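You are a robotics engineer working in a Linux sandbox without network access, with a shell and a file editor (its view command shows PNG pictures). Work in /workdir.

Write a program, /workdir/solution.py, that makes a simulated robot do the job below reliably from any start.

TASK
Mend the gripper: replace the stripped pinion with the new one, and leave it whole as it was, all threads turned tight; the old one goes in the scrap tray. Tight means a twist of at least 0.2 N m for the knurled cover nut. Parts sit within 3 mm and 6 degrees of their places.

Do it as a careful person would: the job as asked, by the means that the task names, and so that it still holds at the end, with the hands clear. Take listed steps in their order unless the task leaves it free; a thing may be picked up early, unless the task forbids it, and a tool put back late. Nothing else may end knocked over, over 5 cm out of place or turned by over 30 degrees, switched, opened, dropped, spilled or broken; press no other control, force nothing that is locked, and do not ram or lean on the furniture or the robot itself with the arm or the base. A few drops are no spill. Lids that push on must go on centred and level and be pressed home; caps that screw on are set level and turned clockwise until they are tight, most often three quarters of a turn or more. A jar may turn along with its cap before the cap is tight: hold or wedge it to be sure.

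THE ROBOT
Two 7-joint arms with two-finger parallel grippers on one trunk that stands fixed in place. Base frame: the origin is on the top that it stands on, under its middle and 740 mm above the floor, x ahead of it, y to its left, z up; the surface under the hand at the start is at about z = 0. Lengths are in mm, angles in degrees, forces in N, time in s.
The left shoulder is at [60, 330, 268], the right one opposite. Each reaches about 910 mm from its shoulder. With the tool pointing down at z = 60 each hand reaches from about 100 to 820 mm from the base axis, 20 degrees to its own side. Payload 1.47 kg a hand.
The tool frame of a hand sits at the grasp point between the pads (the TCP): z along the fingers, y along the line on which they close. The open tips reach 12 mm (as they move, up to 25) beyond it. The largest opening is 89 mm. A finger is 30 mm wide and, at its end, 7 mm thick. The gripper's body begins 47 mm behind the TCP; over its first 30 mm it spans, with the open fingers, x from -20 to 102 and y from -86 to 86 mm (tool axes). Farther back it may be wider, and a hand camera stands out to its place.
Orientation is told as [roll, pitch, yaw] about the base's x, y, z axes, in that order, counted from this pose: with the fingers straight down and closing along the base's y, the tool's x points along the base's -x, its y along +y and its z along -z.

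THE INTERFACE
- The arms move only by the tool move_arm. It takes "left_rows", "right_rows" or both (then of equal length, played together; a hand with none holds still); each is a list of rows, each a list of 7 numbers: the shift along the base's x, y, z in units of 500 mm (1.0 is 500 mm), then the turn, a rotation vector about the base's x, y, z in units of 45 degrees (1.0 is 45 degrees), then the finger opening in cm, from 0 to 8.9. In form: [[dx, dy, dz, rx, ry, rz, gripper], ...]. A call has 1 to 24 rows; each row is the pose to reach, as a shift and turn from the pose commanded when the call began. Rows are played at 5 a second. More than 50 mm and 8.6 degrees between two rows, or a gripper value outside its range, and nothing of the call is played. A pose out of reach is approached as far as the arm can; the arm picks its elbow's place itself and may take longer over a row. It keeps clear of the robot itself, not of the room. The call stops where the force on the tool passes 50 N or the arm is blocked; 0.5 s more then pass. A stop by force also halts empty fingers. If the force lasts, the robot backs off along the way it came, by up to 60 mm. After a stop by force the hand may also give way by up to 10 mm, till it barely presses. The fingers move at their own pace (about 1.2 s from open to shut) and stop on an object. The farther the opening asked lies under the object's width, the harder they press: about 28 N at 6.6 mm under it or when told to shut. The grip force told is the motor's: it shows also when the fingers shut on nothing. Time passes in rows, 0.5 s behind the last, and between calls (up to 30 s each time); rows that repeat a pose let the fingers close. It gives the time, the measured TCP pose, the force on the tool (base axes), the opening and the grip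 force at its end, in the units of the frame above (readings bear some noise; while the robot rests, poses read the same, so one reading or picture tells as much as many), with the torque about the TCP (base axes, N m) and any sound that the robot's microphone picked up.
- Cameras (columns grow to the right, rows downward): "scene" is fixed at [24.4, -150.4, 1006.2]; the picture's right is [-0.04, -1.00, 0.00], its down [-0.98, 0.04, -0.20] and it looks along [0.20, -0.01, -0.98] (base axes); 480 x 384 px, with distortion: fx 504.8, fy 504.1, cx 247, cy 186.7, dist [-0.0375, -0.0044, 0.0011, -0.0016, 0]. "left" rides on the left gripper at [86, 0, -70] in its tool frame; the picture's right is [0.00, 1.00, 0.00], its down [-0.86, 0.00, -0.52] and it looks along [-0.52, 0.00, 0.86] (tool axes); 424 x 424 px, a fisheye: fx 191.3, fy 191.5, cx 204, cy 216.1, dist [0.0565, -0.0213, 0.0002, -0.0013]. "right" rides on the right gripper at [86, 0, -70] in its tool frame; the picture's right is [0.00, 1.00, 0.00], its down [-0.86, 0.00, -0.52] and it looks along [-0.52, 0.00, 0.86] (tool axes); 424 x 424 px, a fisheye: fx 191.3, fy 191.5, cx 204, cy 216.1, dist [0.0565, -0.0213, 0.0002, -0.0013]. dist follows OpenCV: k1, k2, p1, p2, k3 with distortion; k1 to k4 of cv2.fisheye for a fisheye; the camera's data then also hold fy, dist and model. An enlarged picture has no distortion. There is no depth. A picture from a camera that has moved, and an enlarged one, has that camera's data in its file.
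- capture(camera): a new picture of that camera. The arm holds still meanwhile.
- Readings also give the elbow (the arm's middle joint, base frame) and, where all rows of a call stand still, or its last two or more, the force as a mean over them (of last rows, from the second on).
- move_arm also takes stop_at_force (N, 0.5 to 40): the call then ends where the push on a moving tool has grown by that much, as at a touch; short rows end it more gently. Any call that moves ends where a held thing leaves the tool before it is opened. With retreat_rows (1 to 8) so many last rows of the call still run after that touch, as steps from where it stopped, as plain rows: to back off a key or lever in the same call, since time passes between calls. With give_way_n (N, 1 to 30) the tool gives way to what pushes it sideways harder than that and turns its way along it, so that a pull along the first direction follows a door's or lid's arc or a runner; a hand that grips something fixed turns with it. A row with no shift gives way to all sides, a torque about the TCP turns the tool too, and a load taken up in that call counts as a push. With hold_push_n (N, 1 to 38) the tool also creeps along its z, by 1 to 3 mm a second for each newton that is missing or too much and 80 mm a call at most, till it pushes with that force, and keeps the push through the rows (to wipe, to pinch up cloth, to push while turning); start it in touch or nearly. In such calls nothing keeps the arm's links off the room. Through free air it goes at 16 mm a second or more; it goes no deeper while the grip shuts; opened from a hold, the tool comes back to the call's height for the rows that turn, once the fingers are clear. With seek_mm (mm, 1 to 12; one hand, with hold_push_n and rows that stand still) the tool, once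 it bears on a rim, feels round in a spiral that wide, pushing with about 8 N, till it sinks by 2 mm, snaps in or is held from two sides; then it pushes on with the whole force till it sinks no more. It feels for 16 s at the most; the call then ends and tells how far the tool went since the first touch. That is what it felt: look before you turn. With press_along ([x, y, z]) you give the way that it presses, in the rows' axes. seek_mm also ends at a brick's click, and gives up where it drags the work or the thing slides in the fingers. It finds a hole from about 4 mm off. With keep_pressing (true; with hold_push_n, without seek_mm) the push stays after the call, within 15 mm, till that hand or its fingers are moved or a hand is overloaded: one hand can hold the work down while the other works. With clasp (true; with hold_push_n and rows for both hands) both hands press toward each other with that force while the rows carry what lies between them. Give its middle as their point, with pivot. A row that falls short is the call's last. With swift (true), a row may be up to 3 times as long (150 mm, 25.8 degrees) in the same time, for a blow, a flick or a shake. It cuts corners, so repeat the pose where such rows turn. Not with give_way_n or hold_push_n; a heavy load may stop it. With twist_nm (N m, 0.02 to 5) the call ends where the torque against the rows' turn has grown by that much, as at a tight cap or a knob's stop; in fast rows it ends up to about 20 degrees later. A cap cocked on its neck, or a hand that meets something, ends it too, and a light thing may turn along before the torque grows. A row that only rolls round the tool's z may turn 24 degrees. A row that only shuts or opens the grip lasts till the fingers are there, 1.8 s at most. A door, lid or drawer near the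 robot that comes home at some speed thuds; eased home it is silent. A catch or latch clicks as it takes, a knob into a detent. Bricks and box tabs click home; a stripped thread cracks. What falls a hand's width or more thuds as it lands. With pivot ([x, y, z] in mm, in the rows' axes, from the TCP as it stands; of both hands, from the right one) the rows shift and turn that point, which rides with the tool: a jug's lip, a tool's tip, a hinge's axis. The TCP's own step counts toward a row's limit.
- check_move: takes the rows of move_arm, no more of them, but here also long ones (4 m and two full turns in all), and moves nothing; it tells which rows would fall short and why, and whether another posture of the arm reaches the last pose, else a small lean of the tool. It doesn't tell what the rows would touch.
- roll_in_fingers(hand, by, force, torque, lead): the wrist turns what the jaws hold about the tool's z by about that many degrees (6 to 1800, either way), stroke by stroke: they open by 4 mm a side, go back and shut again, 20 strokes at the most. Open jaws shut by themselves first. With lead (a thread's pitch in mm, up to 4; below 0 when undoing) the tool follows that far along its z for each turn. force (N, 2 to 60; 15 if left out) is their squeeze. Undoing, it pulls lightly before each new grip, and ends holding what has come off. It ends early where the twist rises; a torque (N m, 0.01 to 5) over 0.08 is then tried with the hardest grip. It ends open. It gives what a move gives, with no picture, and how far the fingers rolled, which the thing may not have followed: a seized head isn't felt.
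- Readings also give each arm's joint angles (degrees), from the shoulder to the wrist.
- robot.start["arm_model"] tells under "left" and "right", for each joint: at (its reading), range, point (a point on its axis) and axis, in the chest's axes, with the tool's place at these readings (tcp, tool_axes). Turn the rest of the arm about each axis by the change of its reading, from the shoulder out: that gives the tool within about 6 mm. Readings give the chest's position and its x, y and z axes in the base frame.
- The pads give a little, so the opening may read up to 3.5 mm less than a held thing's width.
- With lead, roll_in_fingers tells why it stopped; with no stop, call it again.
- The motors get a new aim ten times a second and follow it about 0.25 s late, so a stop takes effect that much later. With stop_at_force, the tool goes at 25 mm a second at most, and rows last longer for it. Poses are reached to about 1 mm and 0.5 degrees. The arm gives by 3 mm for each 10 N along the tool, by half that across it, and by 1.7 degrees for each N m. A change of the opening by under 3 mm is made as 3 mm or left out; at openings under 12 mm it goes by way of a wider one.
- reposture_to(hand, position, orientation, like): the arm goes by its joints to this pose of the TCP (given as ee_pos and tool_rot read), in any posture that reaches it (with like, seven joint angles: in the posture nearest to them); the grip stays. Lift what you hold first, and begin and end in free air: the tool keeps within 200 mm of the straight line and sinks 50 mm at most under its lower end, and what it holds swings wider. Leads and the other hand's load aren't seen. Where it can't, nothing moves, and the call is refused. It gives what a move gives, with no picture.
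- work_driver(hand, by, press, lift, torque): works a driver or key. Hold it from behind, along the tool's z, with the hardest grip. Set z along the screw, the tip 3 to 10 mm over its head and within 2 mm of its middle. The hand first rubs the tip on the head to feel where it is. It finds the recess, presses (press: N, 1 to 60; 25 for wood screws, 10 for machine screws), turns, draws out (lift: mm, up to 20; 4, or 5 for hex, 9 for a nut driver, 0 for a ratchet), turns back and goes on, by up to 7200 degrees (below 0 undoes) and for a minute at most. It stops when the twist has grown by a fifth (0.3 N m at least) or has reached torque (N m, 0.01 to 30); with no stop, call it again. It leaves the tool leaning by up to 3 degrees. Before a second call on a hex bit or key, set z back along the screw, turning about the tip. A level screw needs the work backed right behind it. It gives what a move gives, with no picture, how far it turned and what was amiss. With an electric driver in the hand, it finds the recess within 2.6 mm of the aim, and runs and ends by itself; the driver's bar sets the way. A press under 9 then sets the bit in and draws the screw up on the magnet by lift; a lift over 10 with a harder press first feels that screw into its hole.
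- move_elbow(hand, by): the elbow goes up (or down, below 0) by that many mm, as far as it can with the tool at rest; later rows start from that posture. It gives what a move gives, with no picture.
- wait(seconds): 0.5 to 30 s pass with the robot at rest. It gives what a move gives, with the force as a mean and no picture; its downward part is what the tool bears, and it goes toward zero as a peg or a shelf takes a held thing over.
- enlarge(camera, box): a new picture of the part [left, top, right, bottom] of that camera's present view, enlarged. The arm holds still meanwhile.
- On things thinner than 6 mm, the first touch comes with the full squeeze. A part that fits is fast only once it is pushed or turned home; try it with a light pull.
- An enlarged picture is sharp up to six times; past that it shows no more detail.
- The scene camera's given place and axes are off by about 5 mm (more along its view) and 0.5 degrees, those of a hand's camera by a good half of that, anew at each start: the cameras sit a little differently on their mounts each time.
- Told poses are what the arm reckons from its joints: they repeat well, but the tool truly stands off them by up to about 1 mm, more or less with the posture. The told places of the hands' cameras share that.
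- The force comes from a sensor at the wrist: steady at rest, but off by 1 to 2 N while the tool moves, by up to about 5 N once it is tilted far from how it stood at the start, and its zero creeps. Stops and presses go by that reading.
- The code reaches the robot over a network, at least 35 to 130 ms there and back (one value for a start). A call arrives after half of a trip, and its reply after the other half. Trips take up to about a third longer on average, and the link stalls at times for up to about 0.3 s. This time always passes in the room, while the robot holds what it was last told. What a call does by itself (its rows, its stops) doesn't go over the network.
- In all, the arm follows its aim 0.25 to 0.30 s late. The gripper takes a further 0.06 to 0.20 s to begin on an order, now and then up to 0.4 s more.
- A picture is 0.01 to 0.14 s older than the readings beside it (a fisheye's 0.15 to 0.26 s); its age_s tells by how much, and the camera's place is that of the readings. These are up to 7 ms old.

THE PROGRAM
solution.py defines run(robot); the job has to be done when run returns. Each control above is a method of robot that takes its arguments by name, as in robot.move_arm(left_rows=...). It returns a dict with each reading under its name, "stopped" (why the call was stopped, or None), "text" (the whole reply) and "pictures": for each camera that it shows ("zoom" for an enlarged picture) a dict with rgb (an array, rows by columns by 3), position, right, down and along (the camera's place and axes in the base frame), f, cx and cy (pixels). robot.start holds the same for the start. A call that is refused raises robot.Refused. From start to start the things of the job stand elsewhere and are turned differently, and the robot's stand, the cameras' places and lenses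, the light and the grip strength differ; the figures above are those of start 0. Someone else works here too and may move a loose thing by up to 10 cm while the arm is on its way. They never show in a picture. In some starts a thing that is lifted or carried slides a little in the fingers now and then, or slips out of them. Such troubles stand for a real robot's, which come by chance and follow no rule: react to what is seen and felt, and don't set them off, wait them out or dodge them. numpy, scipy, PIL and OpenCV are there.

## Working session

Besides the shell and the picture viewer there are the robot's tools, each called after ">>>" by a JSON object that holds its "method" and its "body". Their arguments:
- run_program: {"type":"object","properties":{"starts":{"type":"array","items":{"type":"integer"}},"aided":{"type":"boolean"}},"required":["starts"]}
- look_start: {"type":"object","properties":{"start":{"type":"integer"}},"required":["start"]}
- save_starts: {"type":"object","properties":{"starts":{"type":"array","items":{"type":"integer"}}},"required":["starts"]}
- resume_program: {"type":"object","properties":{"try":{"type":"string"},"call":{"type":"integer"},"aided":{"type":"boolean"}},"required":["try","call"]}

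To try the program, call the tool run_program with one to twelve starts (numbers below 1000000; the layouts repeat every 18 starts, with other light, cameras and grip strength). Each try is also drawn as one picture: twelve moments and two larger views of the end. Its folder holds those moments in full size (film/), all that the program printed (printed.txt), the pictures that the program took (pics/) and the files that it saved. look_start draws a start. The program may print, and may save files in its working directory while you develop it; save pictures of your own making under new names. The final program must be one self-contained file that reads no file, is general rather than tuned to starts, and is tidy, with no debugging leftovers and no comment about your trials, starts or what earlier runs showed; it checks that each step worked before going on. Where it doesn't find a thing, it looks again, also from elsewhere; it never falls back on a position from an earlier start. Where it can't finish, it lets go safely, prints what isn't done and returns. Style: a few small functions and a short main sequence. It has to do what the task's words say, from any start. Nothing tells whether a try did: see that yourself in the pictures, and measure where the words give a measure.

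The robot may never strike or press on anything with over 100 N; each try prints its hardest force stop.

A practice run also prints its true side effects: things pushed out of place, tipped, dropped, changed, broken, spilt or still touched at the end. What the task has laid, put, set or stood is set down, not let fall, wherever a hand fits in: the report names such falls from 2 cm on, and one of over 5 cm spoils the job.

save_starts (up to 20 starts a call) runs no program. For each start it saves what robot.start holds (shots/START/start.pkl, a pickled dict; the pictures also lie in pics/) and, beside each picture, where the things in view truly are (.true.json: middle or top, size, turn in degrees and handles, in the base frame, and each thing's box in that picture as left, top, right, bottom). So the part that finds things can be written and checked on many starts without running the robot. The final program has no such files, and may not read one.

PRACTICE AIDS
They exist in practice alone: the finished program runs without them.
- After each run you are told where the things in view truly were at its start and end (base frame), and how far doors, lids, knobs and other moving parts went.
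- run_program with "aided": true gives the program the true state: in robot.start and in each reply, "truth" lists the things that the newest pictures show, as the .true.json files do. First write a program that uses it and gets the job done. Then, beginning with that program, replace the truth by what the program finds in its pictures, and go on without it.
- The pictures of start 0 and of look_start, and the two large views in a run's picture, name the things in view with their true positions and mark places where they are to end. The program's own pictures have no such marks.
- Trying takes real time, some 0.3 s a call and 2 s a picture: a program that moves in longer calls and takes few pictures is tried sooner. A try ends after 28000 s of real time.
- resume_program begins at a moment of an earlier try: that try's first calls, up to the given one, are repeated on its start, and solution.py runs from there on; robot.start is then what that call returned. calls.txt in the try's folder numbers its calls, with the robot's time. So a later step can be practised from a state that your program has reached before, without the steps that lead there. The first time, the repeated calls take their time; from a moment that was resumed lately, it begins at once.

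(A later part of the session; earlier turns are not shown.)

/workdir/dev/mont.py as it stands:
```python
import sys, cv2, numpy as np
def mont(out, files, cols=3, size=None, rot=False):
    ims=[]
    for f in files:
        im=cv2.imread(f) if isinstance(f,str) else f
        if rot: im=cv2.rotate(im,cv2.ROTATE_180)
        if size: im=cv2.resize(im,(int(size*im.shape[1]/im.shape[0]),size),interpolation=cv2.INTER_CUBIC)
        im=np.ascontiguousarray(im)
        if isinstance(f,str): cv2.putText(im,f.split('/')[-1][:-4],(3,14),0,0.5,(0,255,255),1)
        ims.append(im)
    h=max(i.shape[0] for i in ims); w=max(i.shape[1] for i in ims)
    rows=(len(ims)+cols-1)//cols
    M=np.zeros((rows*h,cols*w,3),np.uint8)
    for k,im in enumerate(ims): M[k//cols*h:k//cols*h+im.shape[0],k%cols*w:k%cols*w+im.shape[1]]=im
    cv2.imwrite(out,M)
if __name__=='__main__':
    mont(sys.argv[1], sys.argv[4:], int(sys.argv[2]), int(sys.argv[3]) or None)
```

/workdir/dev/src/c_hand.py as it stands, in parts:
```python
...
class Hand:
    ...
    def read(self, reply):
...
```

>>> {"method": "run_program", "body": {"starts": [11,9,4,13], "aided": true}}

```text
start 11: the program ran to its end; ended at 733 s after 582 calls; force stops 0; side effects: none; picture: runs/011_start11/film.png
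truly, at the start (base frame, mm): gripper jaw middle [248.0, -2.0, 105.0], turned -90.0 degrees; gripper jaw middle [262.0, -58.0, 105.0], turned 90.0 degrees; new pinion middle [329.0, -223.0, 13.0], turned 47.0 degrees; gear cover middle [255.0, -30.0, 91.0], turned -90.0 degrees; knurled cover nut middle [208.0, -30.0, 93.0], turned -90.0 degrees; knurled cover nut middle [302.0, -30.0, 93.0], turned -90.0 degrees; stripped pinion middle [255.0, -30.0, 83.0], turned -90.0 degrees; scrap top [240.0, 222.0, 4.0], turned -82.0 degrees; leaflet middle [536.0, -12.0, 133.0], turned -92.0 degrees; scrap tray middle [240.0, 222.0, 14.0], turned -82.0 degrees
truly, at the end (base frame, mm): gripper jaw middle [248.0, -2.0, 105.0], turned -90.0 degrees; gripper jaw middle [262.0, -57.0, 105.0], turned 90.0 degrees; new pinion middle [336.0, -210.0, 13.0], turned -15.0 degrees; gear cover middle [135.0, 89.0, 10.0], turned -90.0 degrees; knurled cover nut middle [115.0, -149.0, 8.0], turned 67.0 degrees; knurled cover nut middle [215.0, -229.0, 8.0], turned 71.0 degrees; stripped pinion middle [240.0, 221.0, 17.0], turned -90.0 degrees; scrap top [240.0, 222.0, 4.0], turned -82.0 degrees; scrap tray middle [240.0, 222.0, 14.0], turned -82.0 degrees
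Stopped: the new pinion could not be brought to its place. Not done: fit new pinion, fit cover, fit nuts, check gearbox
end t 733.0

start 9: the program did not end by itself; ended at 13647 s after 15573 calls; force stops 0; side effects: gr nut0 is still touched; picture: runs/011_start9/film.png
truly, at the start (base frame, mm): gripper jaw middle [248.0, -2.0, 105.0], turned -90.0 degrees; gripper jaw middle [262.0, -58.0, 105.0], turned 90.0 degrees; new pinion middle [275.0, -145.0, 13.0], turned 44.0 degrees; gear cover middle [255.0, -30.0, 91.0], turned -90.0 degrees; knurled cover nut middle [208.0, -30.0, 93.0], turned -90.0 degrees; knurled cover nut middle [302.0, -30.0, 93.0], turned -90.0 degrees; stripped pinion middle [255.0, -30.0, 83.0], turned -90.0 degrees; scrap top [283.0, 156.0, 4.0], turned -72.0 degrees; leaflet middle [518.0, 5.0, 133.0], turned -85.0 degrees; scrap tray middle [283.0, 156.0, 14.0], turned -72.0 degrees
truly, at the end (base frame, mm): gripper jaw middle [248.0, -1.0, 105.0], turned -90.0 degrees; gripper jaw middle [263.0, -59.0, 105.0], turned 90.0 degrees; new pinion middle [255.0, -30.0, 83.0], turned 17.0 degrees; gear cover middle [256.0, -30.0, 91.0], turned -90.0 degrees; knurled cover nut middle [208.0, -30.0, 93.0], turned 144.0 degrees; knurled cover nut middle [255.0, -271.0, 8.0], turned -102.0 degrees; stripped pinion middle [285.0, 155.0, 17.0], turned -98.0 degrees; scrap top [283.0, 156.0, 4.0], turned -72.0 degrees; scrap tray middle [283.0, 156.0, 14.0], turned -72.0 degrees; leaflet middle [518.0, 5.0, 133.0], turned -85.0 degrees

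start 4: the program ran to its end; ended at 361 s after 418 calls; force stops 0; side effects: gr cover is still touched; picture: runs/011_start4/film.png
truly, at the start (base frame, mm): gripper jaw middle [198.0, -202.0, 105.0], turned -90.0 degrees; gripper jaw middle [212.0, -258.0, 105.0], turned 90.0 degrees; new pinion middle [404.0, -409.0, 13.0], turned -155.0 degrees; gear cover middle [205.0, -230.0, 91.0], turned -90.0 degrees; knurled cover nut middle [158.0, -230.0, 93.0], turned -90.0 degrees; knurled cover nut middle [252.0, -230.0, 93.0], turned -90.0 degrees; stripped pinion middle [205.0, -230.0, 83.0], turned -90.0 degrees; scrap top [136.0, -84.0, 4.0], turned -74.0 degrees; leaflet middle [480.0, -136.0, 133.0], turned -85.0 degrees
truly, at the end (base frame, mm): gripper jaw middle [198.0, -202.0, 105.0], turned -90.0 degrees; gripper jaw middle [212.0, -258.0, 105.0], turned 90.0 degrees; new pinion middle [404.0, -409.0, 13.0], turned -155.0 degrees; gear cover middle [326.0, -150.0, 177.0], turned 45.0 degrees; knurled cover nut middle [285.0, -50.0, 8.0], turned 82.0 degrees; knurled cover nut middle [245.0, 50.0, 8.0], turned -144.0 degrees; stripped pinion middle [205.0, -230.0, 83.0], turned -89.0 degrees; scrap top [136.0, -84.0, 4.0], turned -74.0 degrees; leaflet middle [480.0, -136.0, 133.0], turned -85.0 degrees; scrap tray middle [136.0, -84.0, 14.0], turned -74.0 degrees
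Stopped: there is no room for the cover. Not done: take off cover, scrap old pinion, fit new pinion, fit cover, fit nuts, check gearbox
The left hand could not be taken away: there is no room for the cover
end t 361.1

start 13: the program ran to its end; ended at 622 s after 460 calls; force stops 0; side effects: none; picture: runs/011_start13/film.png
truly, at the start (base frame, mm): gripper jaw middle [283.0, -74.0, 105.0], turned -45.0 degrees; gripper jaw middle [333.0, -103.0, 105.0], turned 135.0 degrees; new pinion middle [470.0, -236.0, 13.0], turned 134.0 degrees; gear cover middle [308.0, -88.0, 91.0], turned -45.0 degrees; knurled cover nut middle [274.0, -122.0, 93.0], turned -45.0 degrees; knurled cover nut middle [341.0, -55.0, 93.0], turned -45.0 degrees; stripped pinion middle [308.0, -88.0, 83.0], turned -45.0 degrees; scrap top [155.0, 110.0, 4.0], turned -49.0 degrees; leaflet middle [562.0, 15.0, 133.0], turned -54.0 degrees; scrap tray middle [155.0, 110.0, 14.0], turned -49.0 degrees
truly, at the end (base frame, mm): gripper jaw middle [283.0, -74.0, 105.0], turned -45.0 degrees; gripper jaw middle [332.0, -103.0, 105.0], turned 135.0 degrees; new pinion middle [307.0, -89.0, 83.0], turned 159.0 degrees; gear cover middle [375.0, 217.0, 10.0], turned -60.0 degrees; knurled cover nut middle [147.0, -168.0, 8.0], turned 60.0 degrees; knurled cover nut middle [288.0, -269.0, 8.0], turned 111.0 degrees; stripped pinion middle [154.0, 108.0, 17.0], turned -53.0 degrees; scrap top [155.0, 110.0, 4.0], turned -49.0 degrees; scrap tray middle [155.0, 110.0, 14.0], turned -49.0 degrees
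Stopped: the left arm was held up: stopped in row 3 (left hand): the arm was blocked (forearm on something outside); the commanded pose is now the measured one. Not done: fit cover, fit nuts, check gearbox
end t 622.4
```

```bash
cd /workdir/runs; for s in 11; do echo "--- $s"; grep -v '^  \[' 011_start$s/log.txt | cut -c1-170 | head -90; done
```

```text
--- 11
==== STEP survey
FIT fit001 closed gearbox guess [250.5 -33.  101. ] 90.0 -> [251.06 -32.   103.33] 90.02 score 0.7
FIT fit002 closed gearbox guess [250.5 -33.  101. ] 90.0 -> [256.8  -33.52 103.52] 90.07 score 0.67
FIT fit003 closed gearbox guess [250.5 -33.  101. ] 90.0 -> [259.38 -28.47 103.34] 89.99 score 0.75
FIT fit004 closed gearbox guess [250.5 -33.  101. ] 90.0 -> [255.56 -24.29 103.05] 89.88 score 0.64
CAL [ 2.32  2.57  4.    0.07  0.02 -0.02] [254.85 -29.06 101.  ] 90.04 tray [235.74 220.32  14.  ] leaflet [535.79 -15.   119.14]
NOTICED new pinion None [ 327.85 -225.06   26.  ]
==== STEP take_off_nuts
FIT fit005 nut guess [207.85 -29.09 101.  ] 90.04 -> [207.67 -29.12 101.  ] 90.04 score 0.71
FIT fit006 nut guess [207.67 -29.12 101.  ] 90.04 -> [207.76 -29.35 101.  ] 90.04 score 0.69
FIT fit007 nut guess [ 115.33 -149.01   15.  ] 104.9 -> [ 114.72 -147.73   15.  ] 104.9 score 0.68
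FIT fit008 nut guess [301.85 -29.02 101.  ] 90.04 -> [301.58 -29.31 101.  ] 90.04 score 0.72
FIT fit009 nut guess [301.58 -29.31 101.  ] 90.04 -> [301.54 -29.46 101.  ] 90.04 score 0.7
FIT fit010 nut guess [ 214.86 -228.83   15.  ] 120.1 -> [ 213.84 -227.38   15.  ] 120.1 score 0.61
==== STEP take_off_cover
FIT fit011 cover guess [254.85 -29.06 101.  ] 90.04 -> [254.95 -28.98 101.  ] 90.42 score 0.68
FIT fit012 cover guess [254.95 -28.98 101.  ] 90.42 -> [254.98 -28.78 101.  ] 89.81 score 0.6
FIT fit013 cover guess [135.06  90.68  20.  ] 89.91 -> [134.79  90.33  20.  ] 90.34 score 0.67
==== STEP scrap_old_pinion
FIT fit014 stripped pinion guess [254.85 -29.06  96.  ] 90.04 -> [254.59 -28.52  96.  ] 90.0 score 0.5
FIT fit015 stripped pinion guess [254.59 -28.52  96.  ] 90.0 -> [254.26 -28.61  96.  ] 89.82 score 0.52
FIT fit016 stripped pinion guess [239.53 221.94  30.  ] 89.92 -> [239.47 221.98  30.  ] 89.68 score 0.56
==== STEP fit_new_pinion
FIT fit017 new pinion guess [ 327.85 -225.06   26.  ] 180.0 -> [ 328.77 -221.98   26.  ] -178.37 score 0.75
FIT fit018 new pinion guess [ 328.77 -221.98   26.  ] -178.37 -> [ 333.67 -218.99   26.  ] -178.79 score 0.02
FIT fit019 new pinion guess [ 258.85 -269.06   26.  ] 26.57 -> [ 260.88 -269.34   26.  ] 22.27 score 0.76
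FIT fit020 new pinion guess [ 260.88 -269.34   26.  ] 22.27 -> [ 260.15 -269.19   26.  ] 22.39 score 0.72
FIT fit021 new pinion guess [255.02 -28.5  130.7 ] 89.99 -> [254.11 -31.7  135.41] 88.98 score 0.59
HOLD [ -0.1   0.  -11.4] 0.49 -> [-3.    0.67 -6.98] -0.52
SEAT new pinion (0, 0, 0) touched True off [-0.59 -1.36  3.52  0.24]
FIT fit022 new pinion guess [254.32 -28.67 135.7 ] 90.28 -> [254.22 -27.32 134.1 ] 92.31 score 0.61
HOLD [-3.    0.67 -6.98] -0.52 -> [-1.67  0.64 -8.3 ] 1.51
SEAT new pinion (0, 0, 0) touched True off [ 0.27 -0.6  18.5   0.07]
FIT fit023 new pinion guess [255.29 -29.99 134.8 ] 90.01 -> [255.28 -29.64 134.81] 90.01 score 0.58
HOLD [-1.67  0.64 -8.3 ] 1.51 -> [-1.63  0.63 -7.79] 1.41
SEAT new pinion (1, 0, 4) touched True off [-0.4  -1.2   2.91  0.17]
FIT fit024 new pinion guess [254.52 -27.54 135.1 ] 94.21 -> [254.81 -27.12 134.29] 93.95 score 0.66
HOLD [-1.63  0.63 -7.79] 1.41 -> [-1.22  0.53 -8.51] 1.05
SEAT new pinion (-1, 0, -4) touched True off [ 0.02  0.29 18.19 -0.19]
FIT fit025 new pinion guess [254.66 -30.27 133.79] 86.35 -> [254.5  -30.43 133.61] 86.43 score 0.58
HOLD [-1.22  0.53 -8.51] 1.05 -> [-1.49  0.56 -8.39] 1.13
SEAT new pinion (0, 1, 8) touched True off [ 0.27 -0.09 11.91 -0.21]
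FIT fit026 new pinion guess [253.72 -29.06 134.02] 97.83 -> [253.71 -28.71 133.72] 96.9 score 0.66
HOLD [-1.49  0.56 -8.39] 1.13 -> [-1.26  0.54 -8.38] 0.2
SEAT new pinion (0, -1, -8) touched True off [-0.06 -0.31 18.92 -0.24]
NOTICED cover [134.79  90.33  20.  ] [108.85  94.94  20.  ]
FIT fit027 new pinion guess [ 335.02 -208.34   26.  ] 90.1 -> [ 334.92 -207.49   26.  ] 90.29 score 0.71
FIT fit028 new pinion guess [ 334.92 -207.49   26.  ] 90.29 -> [ 335.35 -207.73   26.  ] 90.2 score 0.74
FIT fit029 new pinion guess [ 335.35 -207.73   26.  ] 90.2 -> [ 334.73 -207.24   26.  ] 90.31 score 0.74
FIT fit030 new pinion guess [254.94 -28.54 130.5 ] 90.31 -> [254.87 -31.09 133.7 ] 90.25 score 0.64
HOLD [ -1.05  -0.   -10.3 ] -7.09 -> [-3.25  0.45 -7.51] -7.15
SEAT new pinion (0, 0, 0) touched True off [ 0.11 -1.13 18.19  0.21]
FIT fit031 new pinion guess [254.89 -28.95 134.68] 90.15 -> [254.75 -28.8  134.41] 90.44 score 0.61
HOLD [-3.25  0.45 -7.51] -7.15 -> [-3.08  0.57 -7.38] -6.96
SEAT new pinion (0, 0, 0) touched True off [ 0.46 -0.27 19.42  0.2 ]
FIT fit032 new pinion guess [254.54 -28.53 133.92] 90.34 -> [254.77 -28.83 133.76] 89.85 score 0.59
HOLD [-3.08  0.57 -7.38] -6.96 -> [-3.41  0.38 -7.24] -7.45
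SEAT new pinion (1, 0, 4) touched True off [-0.14 -1.06 19.36 -0.19]
FIT fit033 new pinion guess [254.39 -28.29 133.15] 93.85 -> [254.18 -27.63 133.05] 94.16 score 0.59
HOLD [-3.41  0.38 -7.24] -7.45 -> [-2.89  0.59 -7.24] -7.24
SEAT new pinion (-1, 0, -4) touched True off [-0.18 -0.07 12.66  0.12]
FIT fit034 new pinion guess [254.58 -29.91 134.45] 86.16 -> [254.61 -30.   133.91] 85.86 score 0.6
HOLD [-2.89  0.59 -7.24] -7.24 -> [-2.99  0.57 -7.48] -7.54
SEAT new pinion (0, 1, 8) touched True off [ 0.41 -0.48 12.82 -0.18]
FIT fit035 new pinion guess [253.69 -29.08 133.69] 97.86 -> [253.77 -28.61 132.92] 98.09 score 0.62
HOLD [-2.99  0.57 -7.48] -7.54 -> [-2.65  0.39 -7.96] -7.31
SEAT new pinion (0, -1, -8) touched True off [-0.07 -0.49 18.84 -0.16]
NOTICED cover [108.85  94.94  20.  ] [163.85  89.94  20.  ]
FIT fit036 new pinion guess [ 334.43 -209.22   26.  ] -0.21 -> [ 335.74 -208.79   26.  ] -0.18 score 0.68
FIT fit037 new pinion guess [ 335.74 -208.79   26.  ] -0.18 -> [ 335.48 -209.41   26.  ] -0.22 score 0.69
FIT fit038 new pinion guess [ 335.48 -209.41   26.  ] -0.22 -> [ 336.   -208.99   26.  ] -0.17 score 0.68
FIT fit039 new pinion guess [255.06 -28.55 130.9 ] 90.03 -> [254.62 -31.18 134.26] 90.14 score 0.61
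HOLD [ -0.24   0.   -10.9 ] -7.37 -> [-2.66  0.77 -7.82] -7.16
SEAT new pinion (0, 0, 0) touched True off [ 0.22 -1.18 18.98 -0.3 ]
FIT fit040 new pinion guess [255.06 -29.83 133.78] 89.74 -> [255.15 -29.64 134.17] 90.36 score 0.57
HOLD [-2.66  0.77 -7.82] -7.16 -> [-2.47  0.77 -7.63] -6.54
SEAT new pinion (0, 0, 0) touched True off [ 0.27 -0.39 19.67 -0.18]
FIT fit041 new pinion guess [254.92 -28.54 134.07] 89.86 -> [254.91 -28.6  133.58] 89.21 score 0.59
HOLD [-2.47  0.77 -7.63] -6.54 -> [-2.56  0.57 -7.92] -7.19
SEAT new pinion (1, 0, 4) touched True off [-1.01 -0.36 20.28 -0.03]
FIT fit042 new pinion guess [253.72 -27.62 133.38] 94.11 -> [253.98 -27.29 133.17] 93.66 score 0.63
HOLD [-2.56  0.57 -7.92] -7.19 -> [-2.18  0.24 -7.93] -7.64
SEAT new pinion (-1, 0, -4) touched True off [ 0.55 -0.33 18.57  0.02]
FIT fit043 new pinion guess [255.4  -30.15 134.16] 86.06 -> [254.92 -30.96 134.6 ] 85.91 score 0.61
HOLD [-2.18  0.24 -7.93] -7.64 -> [-2.95  0.67 -7.19] -7.79
SEAT new pinion (0, 1, 8) touched True off [ 0.31 -1.07 19.71  0.07]
FIT fit044 new pinion guess [254.01 -30.   135.  ] 98.01 -> [253.4  -28.95 133.58] 98.52 score 0.62
HOLD [-2.95  0.67 -7.19] -7.79 -> [-1.79  0.97 -8.32] -7.28
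SEAT new pinion (0, -1, -8) touched True off [-0.44 -0.12 19.48 -0.02]
NOTICED cover [163.85  89.94  20.  ] [110.85  94.94  20.  ]
```

```bash
cd /workdir/runs; awk '/STEP fit_new/{f=1} f' 011_start9/log.txt | grep -v '^  \[' | cut -c1-170 | head -40; awk '/STEP fit_nuts/{f=1} f' 011_start9/log.txt | awk '/SEAT/{g=1} g' | head -95 | cut -c1-215 | sed 's/ r=\[[^]]*\]//; s/stopped in row/STOP/' | grep -v 'play 1 \]\|shut\]' | tail -62
```

```text
==== STEP fit_new_pinion
FIT fit017 new pinion guess [ 276.01 -151.93   26.  ] 90.0 -> [ 274.85 -144.79   26.  ] 88.5 score 0.76
FIT fit018 new pinion guess [ 274.85 -144.79   26.  ] 88.5 -> [ 274.43 -144.94   26.  ] 88.59 score 0.72
FIT fit019 new pinion guess [254.95 -30.68 131.02] 89.99 -> [255.31 -34.31 134.07] 88.81 score 0.69
HOLD [  6.55  -0.   -11.19] -7.11 -> [ 2.6  -0.06 -7.83] -8.29
SEAT new pinion (0, 0, 0) touched True off [-0.13  0.01 21.37  0.18]
FIT fit020 new pinion guess [254.63 -29.49 133.98] 90.11 -> [254.49 -29.39 133.86] 94.19 score 0.71
HOLD [ 2.6  -0.06 -7.83] -8.29 -> [ 2.85  0.17 -7.95] -4.21
SEAT new pinion (0, 0, 0) touched True off [ 0.12 -0.14 20.75 -0.04]
FIT fit021 new pinion guess [255.04 -29.13 133.46] 89.89 -> [255.08 -29.09 133.12] 88.38 score 0.68
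HOLD [ 2.85  0.17 -7.95] -4.21 -> [ 2.98  0.12 -8.29] -5.72
SEAT new pinion (1, 0, 4) touched True off [ 0.37 -0.35 20.91 -0.05]
FIT fit022 new pinion guess [254.4  -28.86 133.71] 93.88 -> [254.45 -28.71 133.7 ] 91.41 score 0.71
HOLD [ 2.98  0.12 -8.29] -5.72 -> [ 3.24  0.12 -8.01] -8.19
SEAT new pinion (-1, 0, -4) touched True off [ 0.64 -0.55 19.49  0.08]
FIT fit023 new pinion guess [256.21 -30.87 133.8 ] 86.01 -> [256.23 -31.34 134.05] 85.54 score 0.72
HOLD [ 3.24  0.12 -8.01] -8.19 -> [ 2.76  0.14 -7.75] -8.66
SEAT new pinion (0, 1, 8) touched True off [-0.14 -0.16 21.35  0.21]
FIT fit024 new pinion guess [253.59 -29.59 134.35] 98.14 -> [253.27 -28.19 132.72] 98.15 score 0.71
HOLD [ 2.76  0.14 -7.75] -8.66 -> [ 4.1   0.08 -9.08] -8.65
SEAT new pinion (0, -1, -8) touched True off [-0.43 -0.36 18.72 -0.28]
NOTICED cover [135.19 109.63  20.  ] [169.81 100.47  20.  ]
FIT fit025 new pinion guess [ 354.83 -210.32   26.  ] -0.15 -> [ 356.65 -210.3    26.  ] 0.71 score 0.7
FIT fit026 new pinion guess [ 356.65 -210.3    26.  ] 0.71 -> [ 356.88 -210.37   26.  ] 0.65 score 0.71
FIT fit027 new pinion guess [ 356.88 -210.37   26.  ] 0.65 -> [ 356.51 -209.96   26.  ] 0.73 score 0.7
FIT fit028 new pinion guess [255.36 -29.6  130.8 ] 89.84 -> [255.34 -31.74 133.67] 90.68 score 0.63
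HOLD [ -0.2   0.  -11. ] 0.34 -> [-2.53  0.11 -8.13] 1.08
SEAT new pinion (0, 0, 0) touched True off [-0.27 -0.09 19.47 -0.25]
FIT fit029 new pinion guess [254.99 -28.87 133.05] 89.68 -> [254.98 -29.34 132.95] 89.91 score 0.56
HOLD [-2.53  0.11 -8.13] 1.08 -> [-2.9   0.01 -8.03] 1.31
SEAT new pinion (0, 0, 0) touched True off [ 0.01 -0.26 19.67 -0.12]
FIT fit030 new pinion guess [254.62 -29.64 133.15] 89.91 -> [254.6  -28.84 132.03] 89.98 score 0.58
HOLD [-2.9   0.01 -8.03] 1.31 -> [-2.    0.05 -8.96] 1.48
SEAT new pinion (1, 0, 4) touched True off [ 0.12 -0.47 18.44  0.25]
FIT fit031 new pinion guess [255.52 -28.36 132.53] 94.18 -> [255.59 -28.4  132.45] 92.09 score 0.66
HOLD [-2.    0.05 -8.96] 1.48 -> [-1.95 -0.12 -8.84] -0.61
SEAT new pinion (-1, 0, -4) touched True off [-0.01 -0.42  1.96 -0.04]
FIT fit032 new pinion guess [254.69 -30.73 133.46] 85.99 -> [254.56 -31.22 133.83] 88.58 score 0.57
HOLD [-1.95 -0.12 -8.84] -0.61 -> [-2.46 -0.02 -8.16] 2.08
SEAT new pinion (0, 1, 8) touched True off [ 0.96 -1.11 12.84  0.25]
SEAT nut (0, 0, 0) touched True off [ 0.22 -0.52  1.42 -0.2 ]
  [l play 5 ] t=730.3 [208.9 -29.6 122.5 267.6] w=35.6 F=[0.0, 0.1, 0.2] T=[0.0, 0.0, -0.04] j3=42.0 j7=149.6
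  [l play 14 {'twist_nm': 0.12}] t=736.6 [208.1 -30.3 120.9 -42.5] w=25.7 F=[0.0, 0.1, 0.1] T=[0.0, -0.01, -0.03] j3=19.6 j7=-157.2
TURNS 0.86 twist 0.01
  [l play 14 ] t=741.4 [207.5 -29.7 120.8 267.7] w=35.6 F=[-0.1, 0.2, 0.3] T=[-0.03, -0.01, -0.04] j3=43.1 j7=149.7
  [l play 14 {'twist_nm': 0.12}] t=748.5 [208.2 -30.5 119.7 -42.5] w=26.0 F=[-0.3, 0.1, 0.3] T=[0.02, 0.0, -0.03] j3=21.0 j7=-157.0
TURNS 1.72 twist -0.03
  [l play 14 ] t=753.0 [208.4 -30.2 119.7 267.5] w=35.6 F=[0.0, 0.1, 0.2] T=[0.0, 0.0, -0.03] j3=43.8 j7=149.4
  [l play 14 {'twist_nm': 0.12}] t=760.7 [207.8 -29.7 119.2 -42.7] w=26.0 F=[-0.2, 0.3, 0.3] T=[0.04, -0.04, -0.01] j3=21.2 j7=-157.3
TURNS 2.58 twist 0.02
  [l play 14 ] t=765.3 [208.2 -29.9 118.8 267.5] w=35.6 F=[0.0, -0.1, 0.3] T=[0.02, -0.01, -0.02] j3=44.2 j7=149.2
  [l play 14 {'twist_nm': 0.12}] t=771.9 [208.1 -30.1 117.7 -42.6] w=25.7 F=[0.2, 0.1, 0.8] T=[0.01, 0.0, -0.01] j3=21.6 j7=-157.4
TURNS 3.44 twist 0.04
  [l play 14 ] t=776.4 [208.  -29.4 117.3 267.7] w=35.6 F=[-0.1, 0.2, 0.4] T=[-0.01, -0.01, -0.03] j3=44.0 j7=149.1
  [l play 14 {'twist_nm': 0.12}] t=783.8 [208.2 -30.5 117.7 -42.7] w=25.7 F=[0.9, 0.4, 0.5] T=[-0.02, 0.04, -0.03] j3=22.2 j7=-157.4
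TURNS 4.31 twist -0.02
  [l play 14 ] t=788.5 [207.8 -30.6 117.7 267.8] w=35.6 F=[-0.1, 0.2, 0.6] T=[0.0, 0.0, -0.02] j3=44.1 j7=149.3
  [l play 14 {'twist_nm': 0.12}] t=795.4 [207.9 -29.6 116.5 -42.6] w=25.7 F=[-1.0, 0.5, 3.7] T=[0.0, -0.01, 0.0] j3=22.1 j7=-157.8
TURNS 5.17 twist 0.0
  [l play 14 ] t=800.0 [208.  -29.4 116.2 267.6] w=36.0 F=[-0.1, 0.1, 0.1] T=[0.0, -0.01, -0.03] j3=44.3 j7=149.3
  [l play 6 {'twist_nm': 0.12}] t=805.4 [208.  -30.  115.4 147.4] w=26.0 F=[-0.5, 1.3, 3.4] T=[0.02, 0.01, -0.01] j3=34.9 j7=31.2
  [l play 22 {'twist_nm': 0.1}] t=810.4 [207.6 -30.  115.7  27.7] w=26.0 F=[-0.2, -0.1, 0.6] T=[0.05, -0.01, -0.03] j3=27.0 j7=-87.5
  [l play 13 {'twist_nm': 0.1}] t=813.6 [207.7 -29.9 115.5 -33.8] w=26.0 F=[-0.6, 0.7, 0.6] T=[-0.01, -0.01, -0.08] j3=23.2 j7=-148.8 STOP 12 (left hand): the torque grew by the amount asked;
TURNS 6.0 twist -0.03
  [l play 14 ] t=826.8 [207.5 -29.7 115.2 258.5] w=36.0 F=[-0.1, -0.1, 0.5] T=[0.04, -0.01, -0.03] j3=43.4 j7=140.6
  [l play 22 {'twist_nm': 0.1}] t=831.3 [207.9 -30.4 115.  254.9] w=25.7 F=[-0.9, 0.6, 0.5] T=[0.02, -0.02, -0.14] j3=43.1 j7=137.3 STOP 3 (left hand): the torque grew by the amount asked; th
TURNS 6.01 twist -0.05
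```

```bash
cd /workdir/runs; awk '/STEP fit_nuts/{f=1} f' 011_start9/log.txt | awk '/t=810.4/{g=1} g' | head -60 | sed 's/ r=\[[^]]*\]//; s/stopped in row/STOP/; s/j3=.*j7=[-0-9.]*//' | cut -c1-135; awk '/STEP fit_cover/{f=1} f' 011_start9/log.txt | grep -v '^  \[' | cut -c1-170 | head -22; rm -rf 011_start9/pics.tmp; du -sh 011_start9
```

```text
  [l play 22 {'twist_nm': 0.1}] t=810.4 [207.6 -30.  115.7  27.7] w=26.0 F=[-0.2, -0.1, 0.6] T=[0.05, -0.01, -0.03] 
  [l play 13 {'twist_nm': 0.1}] t=813.6 [207.7 -29.9 115.5 -33.8] w=26.0 F=[-0.6, 0.7, 0.6] T=[-0.01, -0.01, -0.08]  STOP 12 (left hand
TURNS 6.0 twist -0.03
  [l play 1 ] t=815.5 [207.7 -29.9 115.5 -35.3] w=26.0 F=[-0.6, 0.2, 0.8] T=[0.06, -0.08, 0.02] 
  [l play 1 ] t=816.4 [207.7 -29.9 115.5 -37.6] w=26.0 F=[-0.2, 0.1, 0.3] T=[0.0, 0.0, 0.07] 
  [l play 1 ] t=817.2 [207.7 -30.  115.6 -39.5] w=26.0 F=[-0.2, 0.5, 0.8] T=[-0.05, 0.02, 0.06] 
  [l play 1 ] t=818.0 [207.5 -29.9 115.6 -41.4] w=26.0 F=[-0.1, 0.2, 0.6] T=[0.01, -0.01, 0.09] 
  [l play 1 ] t=818.8 [207.8 -29.8 115.5 -43.3] w=26.0 F=[0.0, 0.3, 0.5] T=[0.03, -0.02, 0.06] 
  [l play 1 ] t=819.6 [207.7 -29.9 115.5 -45.5] w=26.0 F=[-0.2, 0.3, 0.6] T=[-0.05, 0.02, 0.05] 
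  [l play 1 ] t=820.5 [207.6 -29.9 115.5 -47.6] w=26.0 F=[0.1, 0.0, 0.3] T=[0.01, 0.01, 0.04] 
  [l play 1 ] t=821.3 [207.8 -29.8 115.5 -49.6] w=25.7 F=[0.1, 0.1, 0.2] T=[0.01, -0.04, 0.0] 
  [l play 1 ] t=822.1 [207.7 -29.9 115.5 -51.6] w=25.7 F=[-0.2, 0.3, 0.4] T=[-0.03, 0.0, 0.02] 
  [l play 14 ] t=826.8 [207.5 -29.7 115.2 258.5] w=36.0 F=[-0.1, -0.1, 0.5] T=[0.04, -0.01, -0.03] 
  [l play 1 ] t=827.7 [208.4 -30.6 116.2 258.4] w=36.0 F=[-0.2, 0.0, 0.4] T=[0.02, -0.02, -0.03] 
  [l shut] t=829.5 [207.9 -30.  115.1 258.3] w=25.7 F=[-2.2, 1.2, 0.3] T=[0.03, 0.0, -0.03] 
  [l play 1 ] t=830.3 [208.  -29.9 115.1 258.3] w=25.7 F=[-3.1, 2.5, 1.3] T=[0.08, -0.03, 0.0] 
  [l play 22 {'twist_nm': 0.1}] t=831.3 [207.9 -30.4 115.  254.9] w=25.7 F=[-0.9, 0.6, 0.5] T=[0.02, -0.02, -0.14]  STOP 3 (left hand):
TURNS 6.01 twist -0.05
  [l play 1 ] t=833.2 [207.9 -30.3 115.  253.5] w=25.7 F=[-0.4, -0.2, 0.3] T=[0.06, 0.02, 0.11] 
  [l play 1 ] t=834.0 [207.8 -30.2 115.  251.4] w=25.7 F=[-0.4, -0.3, 0.4] T=[0.0, -0.01, 0.12] 
  [l play 1 ] t=834.9 [207.9 -30.1 115.  249.5] w=26.0 F=[0.1, 0.2, 0.4] T=[0.03, 0.03, 0.1] 
  [l play 1 ] t=835.7 [208.1 -30.2 115.  247.5] w=26.0 F=[-0.1, 0.3, 0.5] T=[0.0, -0.04, 0.12] 
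  [l play 1 ] t=836.5 [207.9 -30.1 115.  245.6] w=26.0 F=[-0.2, -0.5, 0.6] T=[0.05, 0.02, 0.1] 
  [l play 1 ] t=837.3 [207.9 -30.1 114.9 243.6] w=26.0 F=[0.0, 0.3, 0.5] T=[0.0, -0.02, 0.06] 
  [l play 1 ] t=838.1 [208.  -30.  114.9 241.3] w=26.0 F=[-0.1, -0.3, 0.5] T=[0.03, -0.03, 0.05] 
  [l play 1 ] t=839.0 [208.1 -30.2 114.9 239.2] w=26.0 F=[0.0, 0.0, 0.7] T=[0.03, -0.03, 0.03] 
  [l play 1 ] t=839.8 [208.  -30.  114.9 237.3] w=26.0 F=[0.0, 0.1, 0.4] T=[-0.02, 0.02, 0.03] 
  [l play 1 ] t=840.6 [208.  -30.  114.9 235.4] w=25.7 F=[0.1, 0.6, 0.3] T=[0.0, -0.02, 0.05] 
  [l play 1 ] t=841.4 [208.1 -30.  114.9 233.6] w=25.7 F=[0.1, 0.1, 0.9] T=[-0.01, 0.02, 0.06] 
  [l play 1 ] t=842.2 [208.3 -29.9 114.9 231.5] w=25.7 F=[1.1, 2.2, 0.7] T=[0.03, -0.03, 0.11] 
  [l play 1 ] t=843.1 [208.  -30.1 114.9 229.5] w=25.7 F=[-0.2, -0.5, 0.4] T=[0.04, 0.01, 0.09] 
  [l play 1 ] t=844.0 [208.1 -29.9 114.9 227.6] w=25.7 F=[-0.2, -0.1, 0.9] T=[0.02, 0.02, 0.17] 
  [l play 1 ] t=844.9 [208.3 -30.  115.  225.5] w=25.7 F=[-0.3, 0.1, 0.3] T=[0.03, 0.02, 0.11] 
  [l play 1 ] t=845.7 [208.3 -29.8 114.9 223.5] w=26.0 F=[0.0, 0.3, 0.5] T=[-0.06, -0.05, 0.12] 
  [l play 1 ] t=846.5 [208.  -30.2 114.9 221.5] w=26.0 F=[-0.1, 0.4, 0.6] T=[0.04, -0.02, 0.12] 
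  [l play 1 ] t=847.4 [208.  -30.2 114.9 219.5] w=26.0 F=[-0.1, 0.4, 1.3] T=[0.05, 0.02, 0.1] 
  [l play 1 ] t=848.2 [208.1 -30.1 114.8 217.5] w=26.0 F=[0.2, 0.2, 0.4] T=[-0.03, -0.01, 0.07] 
  [l play 1 ] t=849.0 [208.1 -30.1 114.8 215.4] w=26.0 F=[-0.1, 0.5, 0.8] T=[0.02, 0.01, 0.07] 
  [l play 1 ] t=849.8 [208.1 -30.1 114.8 213.5] w=26.0 F=[0.0, 0.4, 0.5] T=[-0.03, -0.02, 0.04] 
  [l play 1 ] t=850.6 [208.1 -30.1 114.8 211.2] w=25.7 F=[0.2, 0.3, 0.5] T=[-0.02, -0.03, 0.0] 
  [l play 1 ] t=851.5 [208.2 -30.1 114.8 209.3] w=25.7 F=[0.0, 0.2, 0.3] T=[0.01, -0.01, 0.03] 
  [l play 1 ] t=852.3 [208.3 -30.1 114.8 207.4] w=25.7 F=[-0.1, 0.6, 0.6] T=[0.02, -0.04, 0.04] 
  [l play 1 ] t=853.1 [208.3 -30.  114.8 205.5] w=25.7 F=[0.1, -0.2, 0.3] T=[0.02, 0.02, 0.07] 
  [l play 1 ] t=853.9 [208.4 -30.  114.8 203.5] w=25.7 F=[0.0, -0.2, 0.3] T=[0.0, -0.01, 0.12] 
  [l play 1 ] t=854.8 [208.4 -29.7 114.8 201.3] w=25.7 F=[0.4, -0.3, 0.4] T=[0.06, 0.0, 0.12] 
  [l play 1 ] t=855.6 [208.5 -29.8 114.7 199.4] w=26.0 F=[0.1, 0.4, 0.6] T=[0.03, 0.04, 0.08] 
  [l play 1 ] t=856.4 [208.4 -29.9 114.7 197.5] w=26.0 F=[1.2, 2.3, 1.4] T=[0.03, -0.02, 0.09] 
  [l play 1 ] t=857.2 [208.  -29.8 114.8 195.4] w=26.0 F=[0.2, 0.1, 0.5] T=[0.0, 0.0, 0.09] 
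  [l play 1 ] t=858.0 [208.  -29.8 114.8 193.4] w=26.0 F=[0.3, -0.6, 0.4] T=[0.03, 0.03, 0.08] 
  [l play 1 ] t=858.9 [208.1 -29.9 114.8 191.3] w=26.0 F=[-0.2, 0.6, 0.3] T=[0.04, 0.02, 0.07] 
  [l play 1 ] t=859.7 [208.1 -30.  114.7 189.2] w=26.0 F=[0.1, 0.5, 0.4] T=[-0.02, -0.02, 0.02] 
  [l play 1 ] t=860.5 [208.1 -30.  114.7 187.3] w=25.7 F=[0.1, 0.1, 0.4] T=[0.0, 0.03, 0.04] 
  [l play 1 ] t=861.3 [208.2 -29.9 114.7 185.5] w=25.7 F=[-0.2, 0.1, 1.2] T=[0.04, 0.01, 0.08] 
  [l play 1 ] t=862.1 [208.3 -29.9 114.7 183.5] w=25.7 F=[-0.2, 0.7, 0.7] T=[-0.01, 0.02, 0.14] 
  [l play 1 ] t=863.0 [208.4 -30.  114.8 181.6] w=25.7 F=[0.3, 0.0, 0.8] T=[-0.06, -0.02, 0.12] 
  [l play 1 ] t=863.8 [208.5 -29.9 114.8 179.4] w=25.7 F=[0.0, -0.4, 0.9] T=[-0.02, 0.01, 0.16] 
  [l play 1 ] t=864.6 [208.3 -30.  114.8 177.5] w=25.7 F=[0.5, -0.7, 0.8] T=[0.0, 0.01, 0.19] 
  [l play 1 ] t=865.4 [208.1 -29.9 114.8 175.3] w=26.0 F=[-0.1, -0.3, 1.4] T=[0.06, -0.02, 0.11] 
  [l play 1 ] t=866.3 [208.3 -30.  114.7 173.4] w=26.0 F=[0.2, 0.1, 0.2] T=[0.0, 0.02, 0.11] 
  [l play 1 ] t=867.1 [208.2 -30.  114.7 171.5] w=26.0 F=[0.1, 0.1, 0.3] T=[0.03, -0.02, 0.06] 
==== STEP fit_cover
FIT fit060 cover guess [115.38 119.86  20.  ] 75.26 -> [131.96 111.43  20.  ] 75.23 score 0.3
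FIT fit061 cover guess [131.96 111.43  20.  ] 75.23 -> [135.03 109.9   20.  ] 74.96 score 0.67
FIT fit062 cover guess [255.14 -29.92 132.3 ] 89.96 -> [254.68 -29.57 132.35] 90.03 score 0.73
HOLD [ -0.14  -0.   -12.  ] 0.26 -> [ -0.31   0.14 -11.85] 0.33
SEAT cover (0, 0, 0) touched True off [ 0.35 -0.68 -0.25  0.1 ]
FIT fit063 cover guess [255.01 -29.93 101.  ] 89.93 -> [255.47 -30.52 100.74] 89.92 score 0.61
==== STEP fit_nuts
FIT fit064 nut guess [ 115.14 -149.76   15.  ] 105.1 -> [ 115.49 -149.35   15.  ] 105.1 score 0.69
FIT fit065 nut guess [ 115.49 -149.35   15.  ] 105.1 -> [ 115.4 -149.7   15. ] 105.1 score 0.64
FIT fit066 nut guess [208.36 -29.97 126.6 ] 165.3 -> [207.34 -30.35 126.12] 165.3 score 0.54
HOLD [ -0.05   0.   -14.  ] 0.0 -> [  0.72   0.29 -14.38] 0.2
SEAT nut (0, 0, 0) touched True off [ 0.22 -0.52  1.42 -0.2 ]
TURNS 0.86 twist 0.01
TURNS 1.72 twist -0.03
TURNS 2.58 twist 0.02
TURNS 3.44 twist 0.04
TURNS 4.31 twist -0.02
TURNS 5.17 twist 0.0
TURNS 6.0 twist -0.03
TURNS 6.01 twist -0.05
TURNS 6.06 twist -0.08
59M	011_start9
```

```bash
cd /workdir/dev; python3 mont.py m1.png 4 0 ../runs/011_start11/fit0{17,18,20,21,30,39}.jpg ../runs/011_start9/fit0{17,18,19,20,28,31}.jpg
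```

```text
(no output)
```

View /workdir/dev/m1.png

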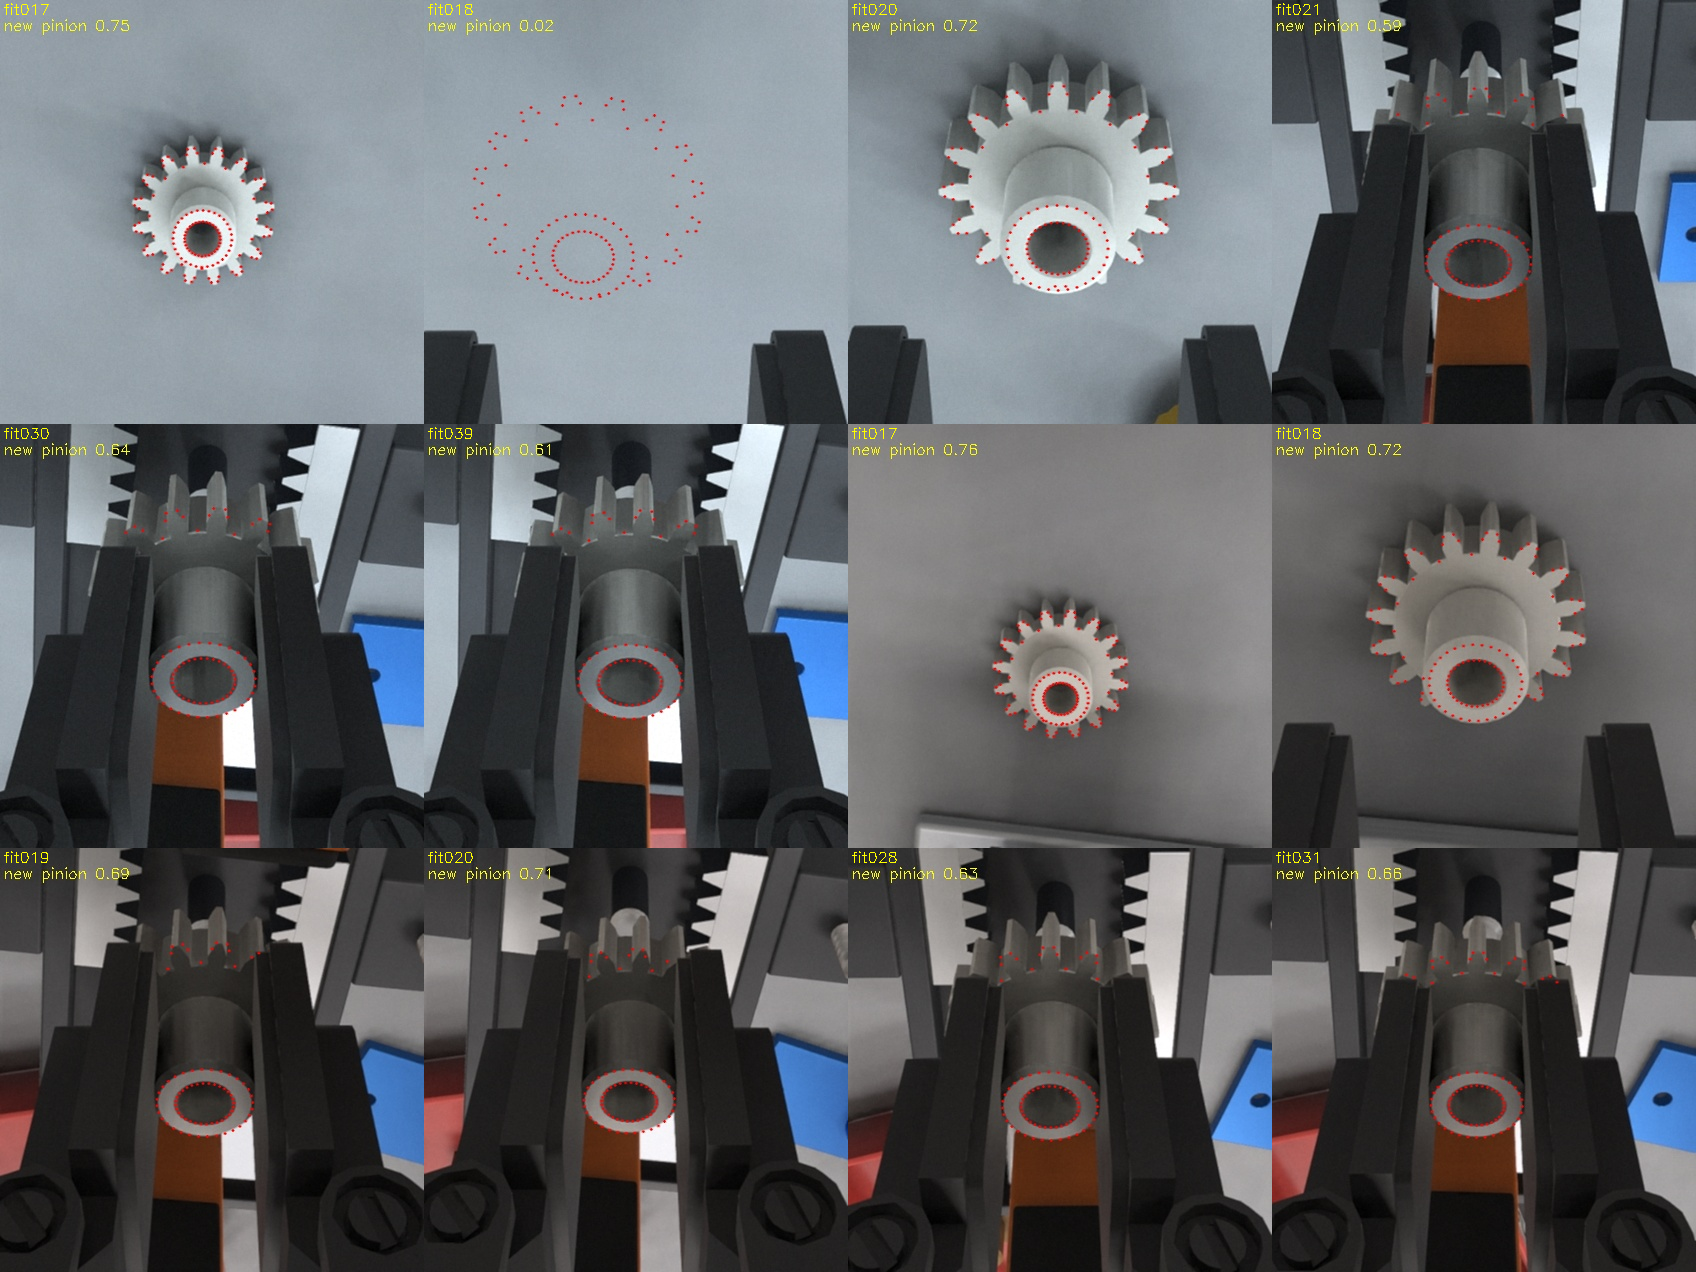

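```bash
cd /workdir/dev; python3 - <<'E'
import re, numpy as np, cv2
L=open('../runs/011_start9/log.txt').read().split('SEAT nut')[1].split('\n')
R=[]
for l in L:
    m=re.match(r"  \[l play 1 \] t=([\d.]+) \[(.*?)\] r=.* w=([\d.]+) F=\[(.*?)\] T=\[(.*?)\]",l)
    if m and float(m[3])<27: R.append([float(m[1]),*map(float,m[2].split()),float(m[3]),*map(float,m[4].split(',')),*map(float,m[5].split(','))])
R=np.array(R); print(R.shape)
for k in range(0,len(R),1000): print(int(R[k,0]), R[k:k+1000,11].mean().round(3), R[k:k+1000,11].max(), R[k:k+1000,3].mean().round(1))
print({re.sub(r'[\d.]+','#',l[l.index('j7=')+9:]) for l in L if 'j7=' in l})
im=np.full((500,1700,3),255,np.uint8)
for v in (0,.1,.2,.3): cv2.line(im,(0,int(400-v*1200)),(1700,int(400-v*1200)),(200,200,200))
P=np.c_[np.arange(420)*4,400-R[:420,11]*1200].astype(np.int32); cv2.polylines(im,[P],False,(0,0,255))
P=np.c_[np.arange(420)*4,450-(R[:420,3]-115)*30].astype(np.int32); cv2.polylines(im,[P],False,(255,0,0))
cv2.imwrite('m1.png',im)
E
grep -h -m3 -B1 -A2 'play 14 ' ../runs/011_start9/log.txt | cut -c1-150 | head -14; tail -5 ../runs/011_start9/calls.txt | cut -c1-200; ls ../runs/011_start9 | head -5; grep -rn "grasp_force\|grasp" ../runs/00*/printed.txt | head -8 | cut -c1-250
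```

```text
(14202, 12)
733 0.053 0.19 115.4
1716 0.056 0.18 115.7
2616 0.043 0.17 115.4
3526 0.041 0.19 115.5
4423 0.035 0.16 115.4
5328 0.032 0.17 115.5
6228 0.023 0.16 114.9
7139 0.028 0.15 115.1
8042 0.041 0.18 115.3
8953 0.055 0.19 115.5
9847 0.053 0.18 115.4
10753 0.055 0.19 115.7
11654 0.058 0.19 115.3
12561 0.071 0.22 115.3
13457 0.077 0.2 115.8
{'', ' stopped in row # (left hand): the torque grew by the amount asked; the commanded pose is now the measured one', 'stopped in row # (left hand): the torque grew by the amount asked; the commanded pose is now the measured one'}
  [l shut] t=53.6 [208.  -30.2 114.9 -42.7] r=[0.0, 0.1] w=26.0 F=[-1.3, -2.2, 0.1] T=[0.01, -0.02, 0.0] j3=4.3 j7=-155.5
  [l play 14 ] t=57.0 [207.7 -30.1 115.6 267.7] r=[0.0, -0.1] w=26.0 F=[-1.2, -2.4, 0.0] T=[-0.02, 0.03, -0.02] j3=17.7 j7=153.4
  [l play 14 ] t=61.8 [208.1 -29.  115.1 -42.7] r=[0.0, 0.2] w=36.0 F=[0.2, 0.1, -0.2] T=[-0.03, 0.04, 0.02] j3=6.5 j7=-155.8
  [l play 1 ] t=62.6 [208.1 -30.8 116.7 -42.5] r=[0.1, -0.4] w=36.0 F=[0.1, 0.4, -0.2] T=[-0.06, 0.03, 0.0] j3=6.7 j7=-155.2
  [l shut] t=63.9 [208.2 -30.5 116.6 -42.5] r=[0.1, -0.4] w=25.7 F=[0.1, 0.3, 0.2] T=[-0.02, -0.02, -0.01] j3=6.7 j7=-155.2
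  [l play 14 ] t=67.3 [207.7 -30.2 117.3 267.6] r=[0.2, -0.2] w=25.7 F=[-0.4, 1.1, 2.6] T=[0.03, 0.04, 0.01] j3=27.9 j7=152.2
  [l play 14 ] t=72.2 [208.  -30.2 116.6 -43.1] r=[0.1, -0.1] w=35.6 F=[-0.1, 0.2, 0.0] T=[-0.03, -0.01, 0.0] j3=13.2 j7=-156.7
  [l play 1 ] t=73.0 [208.  -30.4 116.9 -42.8] r=[0.1, -0.2] w=35.6 F=[-0.1, 0.2, 0.0] T=[-0.02, -0.01, -0.01] j3=13.3 j7=-156.4
15569 13642.5 s move_arm
15570 13643.3 s move_arm
15571 13644.9 s move_arm
15572 13645.7 s move_arm
15573 13646.5 s move_arm
calls.txt
film
film.png
fit001.jpg
fit001.pkl
../runs/003_start0/printed.txt:9:left_grasp_force: 0.0
../runs/003_start0/printed.txt:17:right_grasp_force: 0.0
../runs/003_start0/printed.txt:29:left_grasp_force: 0.0
../runs/003_start0/printed.txt:37:right_grasp_force: 0.1
../runs/003_start0/printed.txt:56:left_grasp_force: 0.1
../runs/003_start0/printed.txt:64:right_grasp_force: 0.0
```

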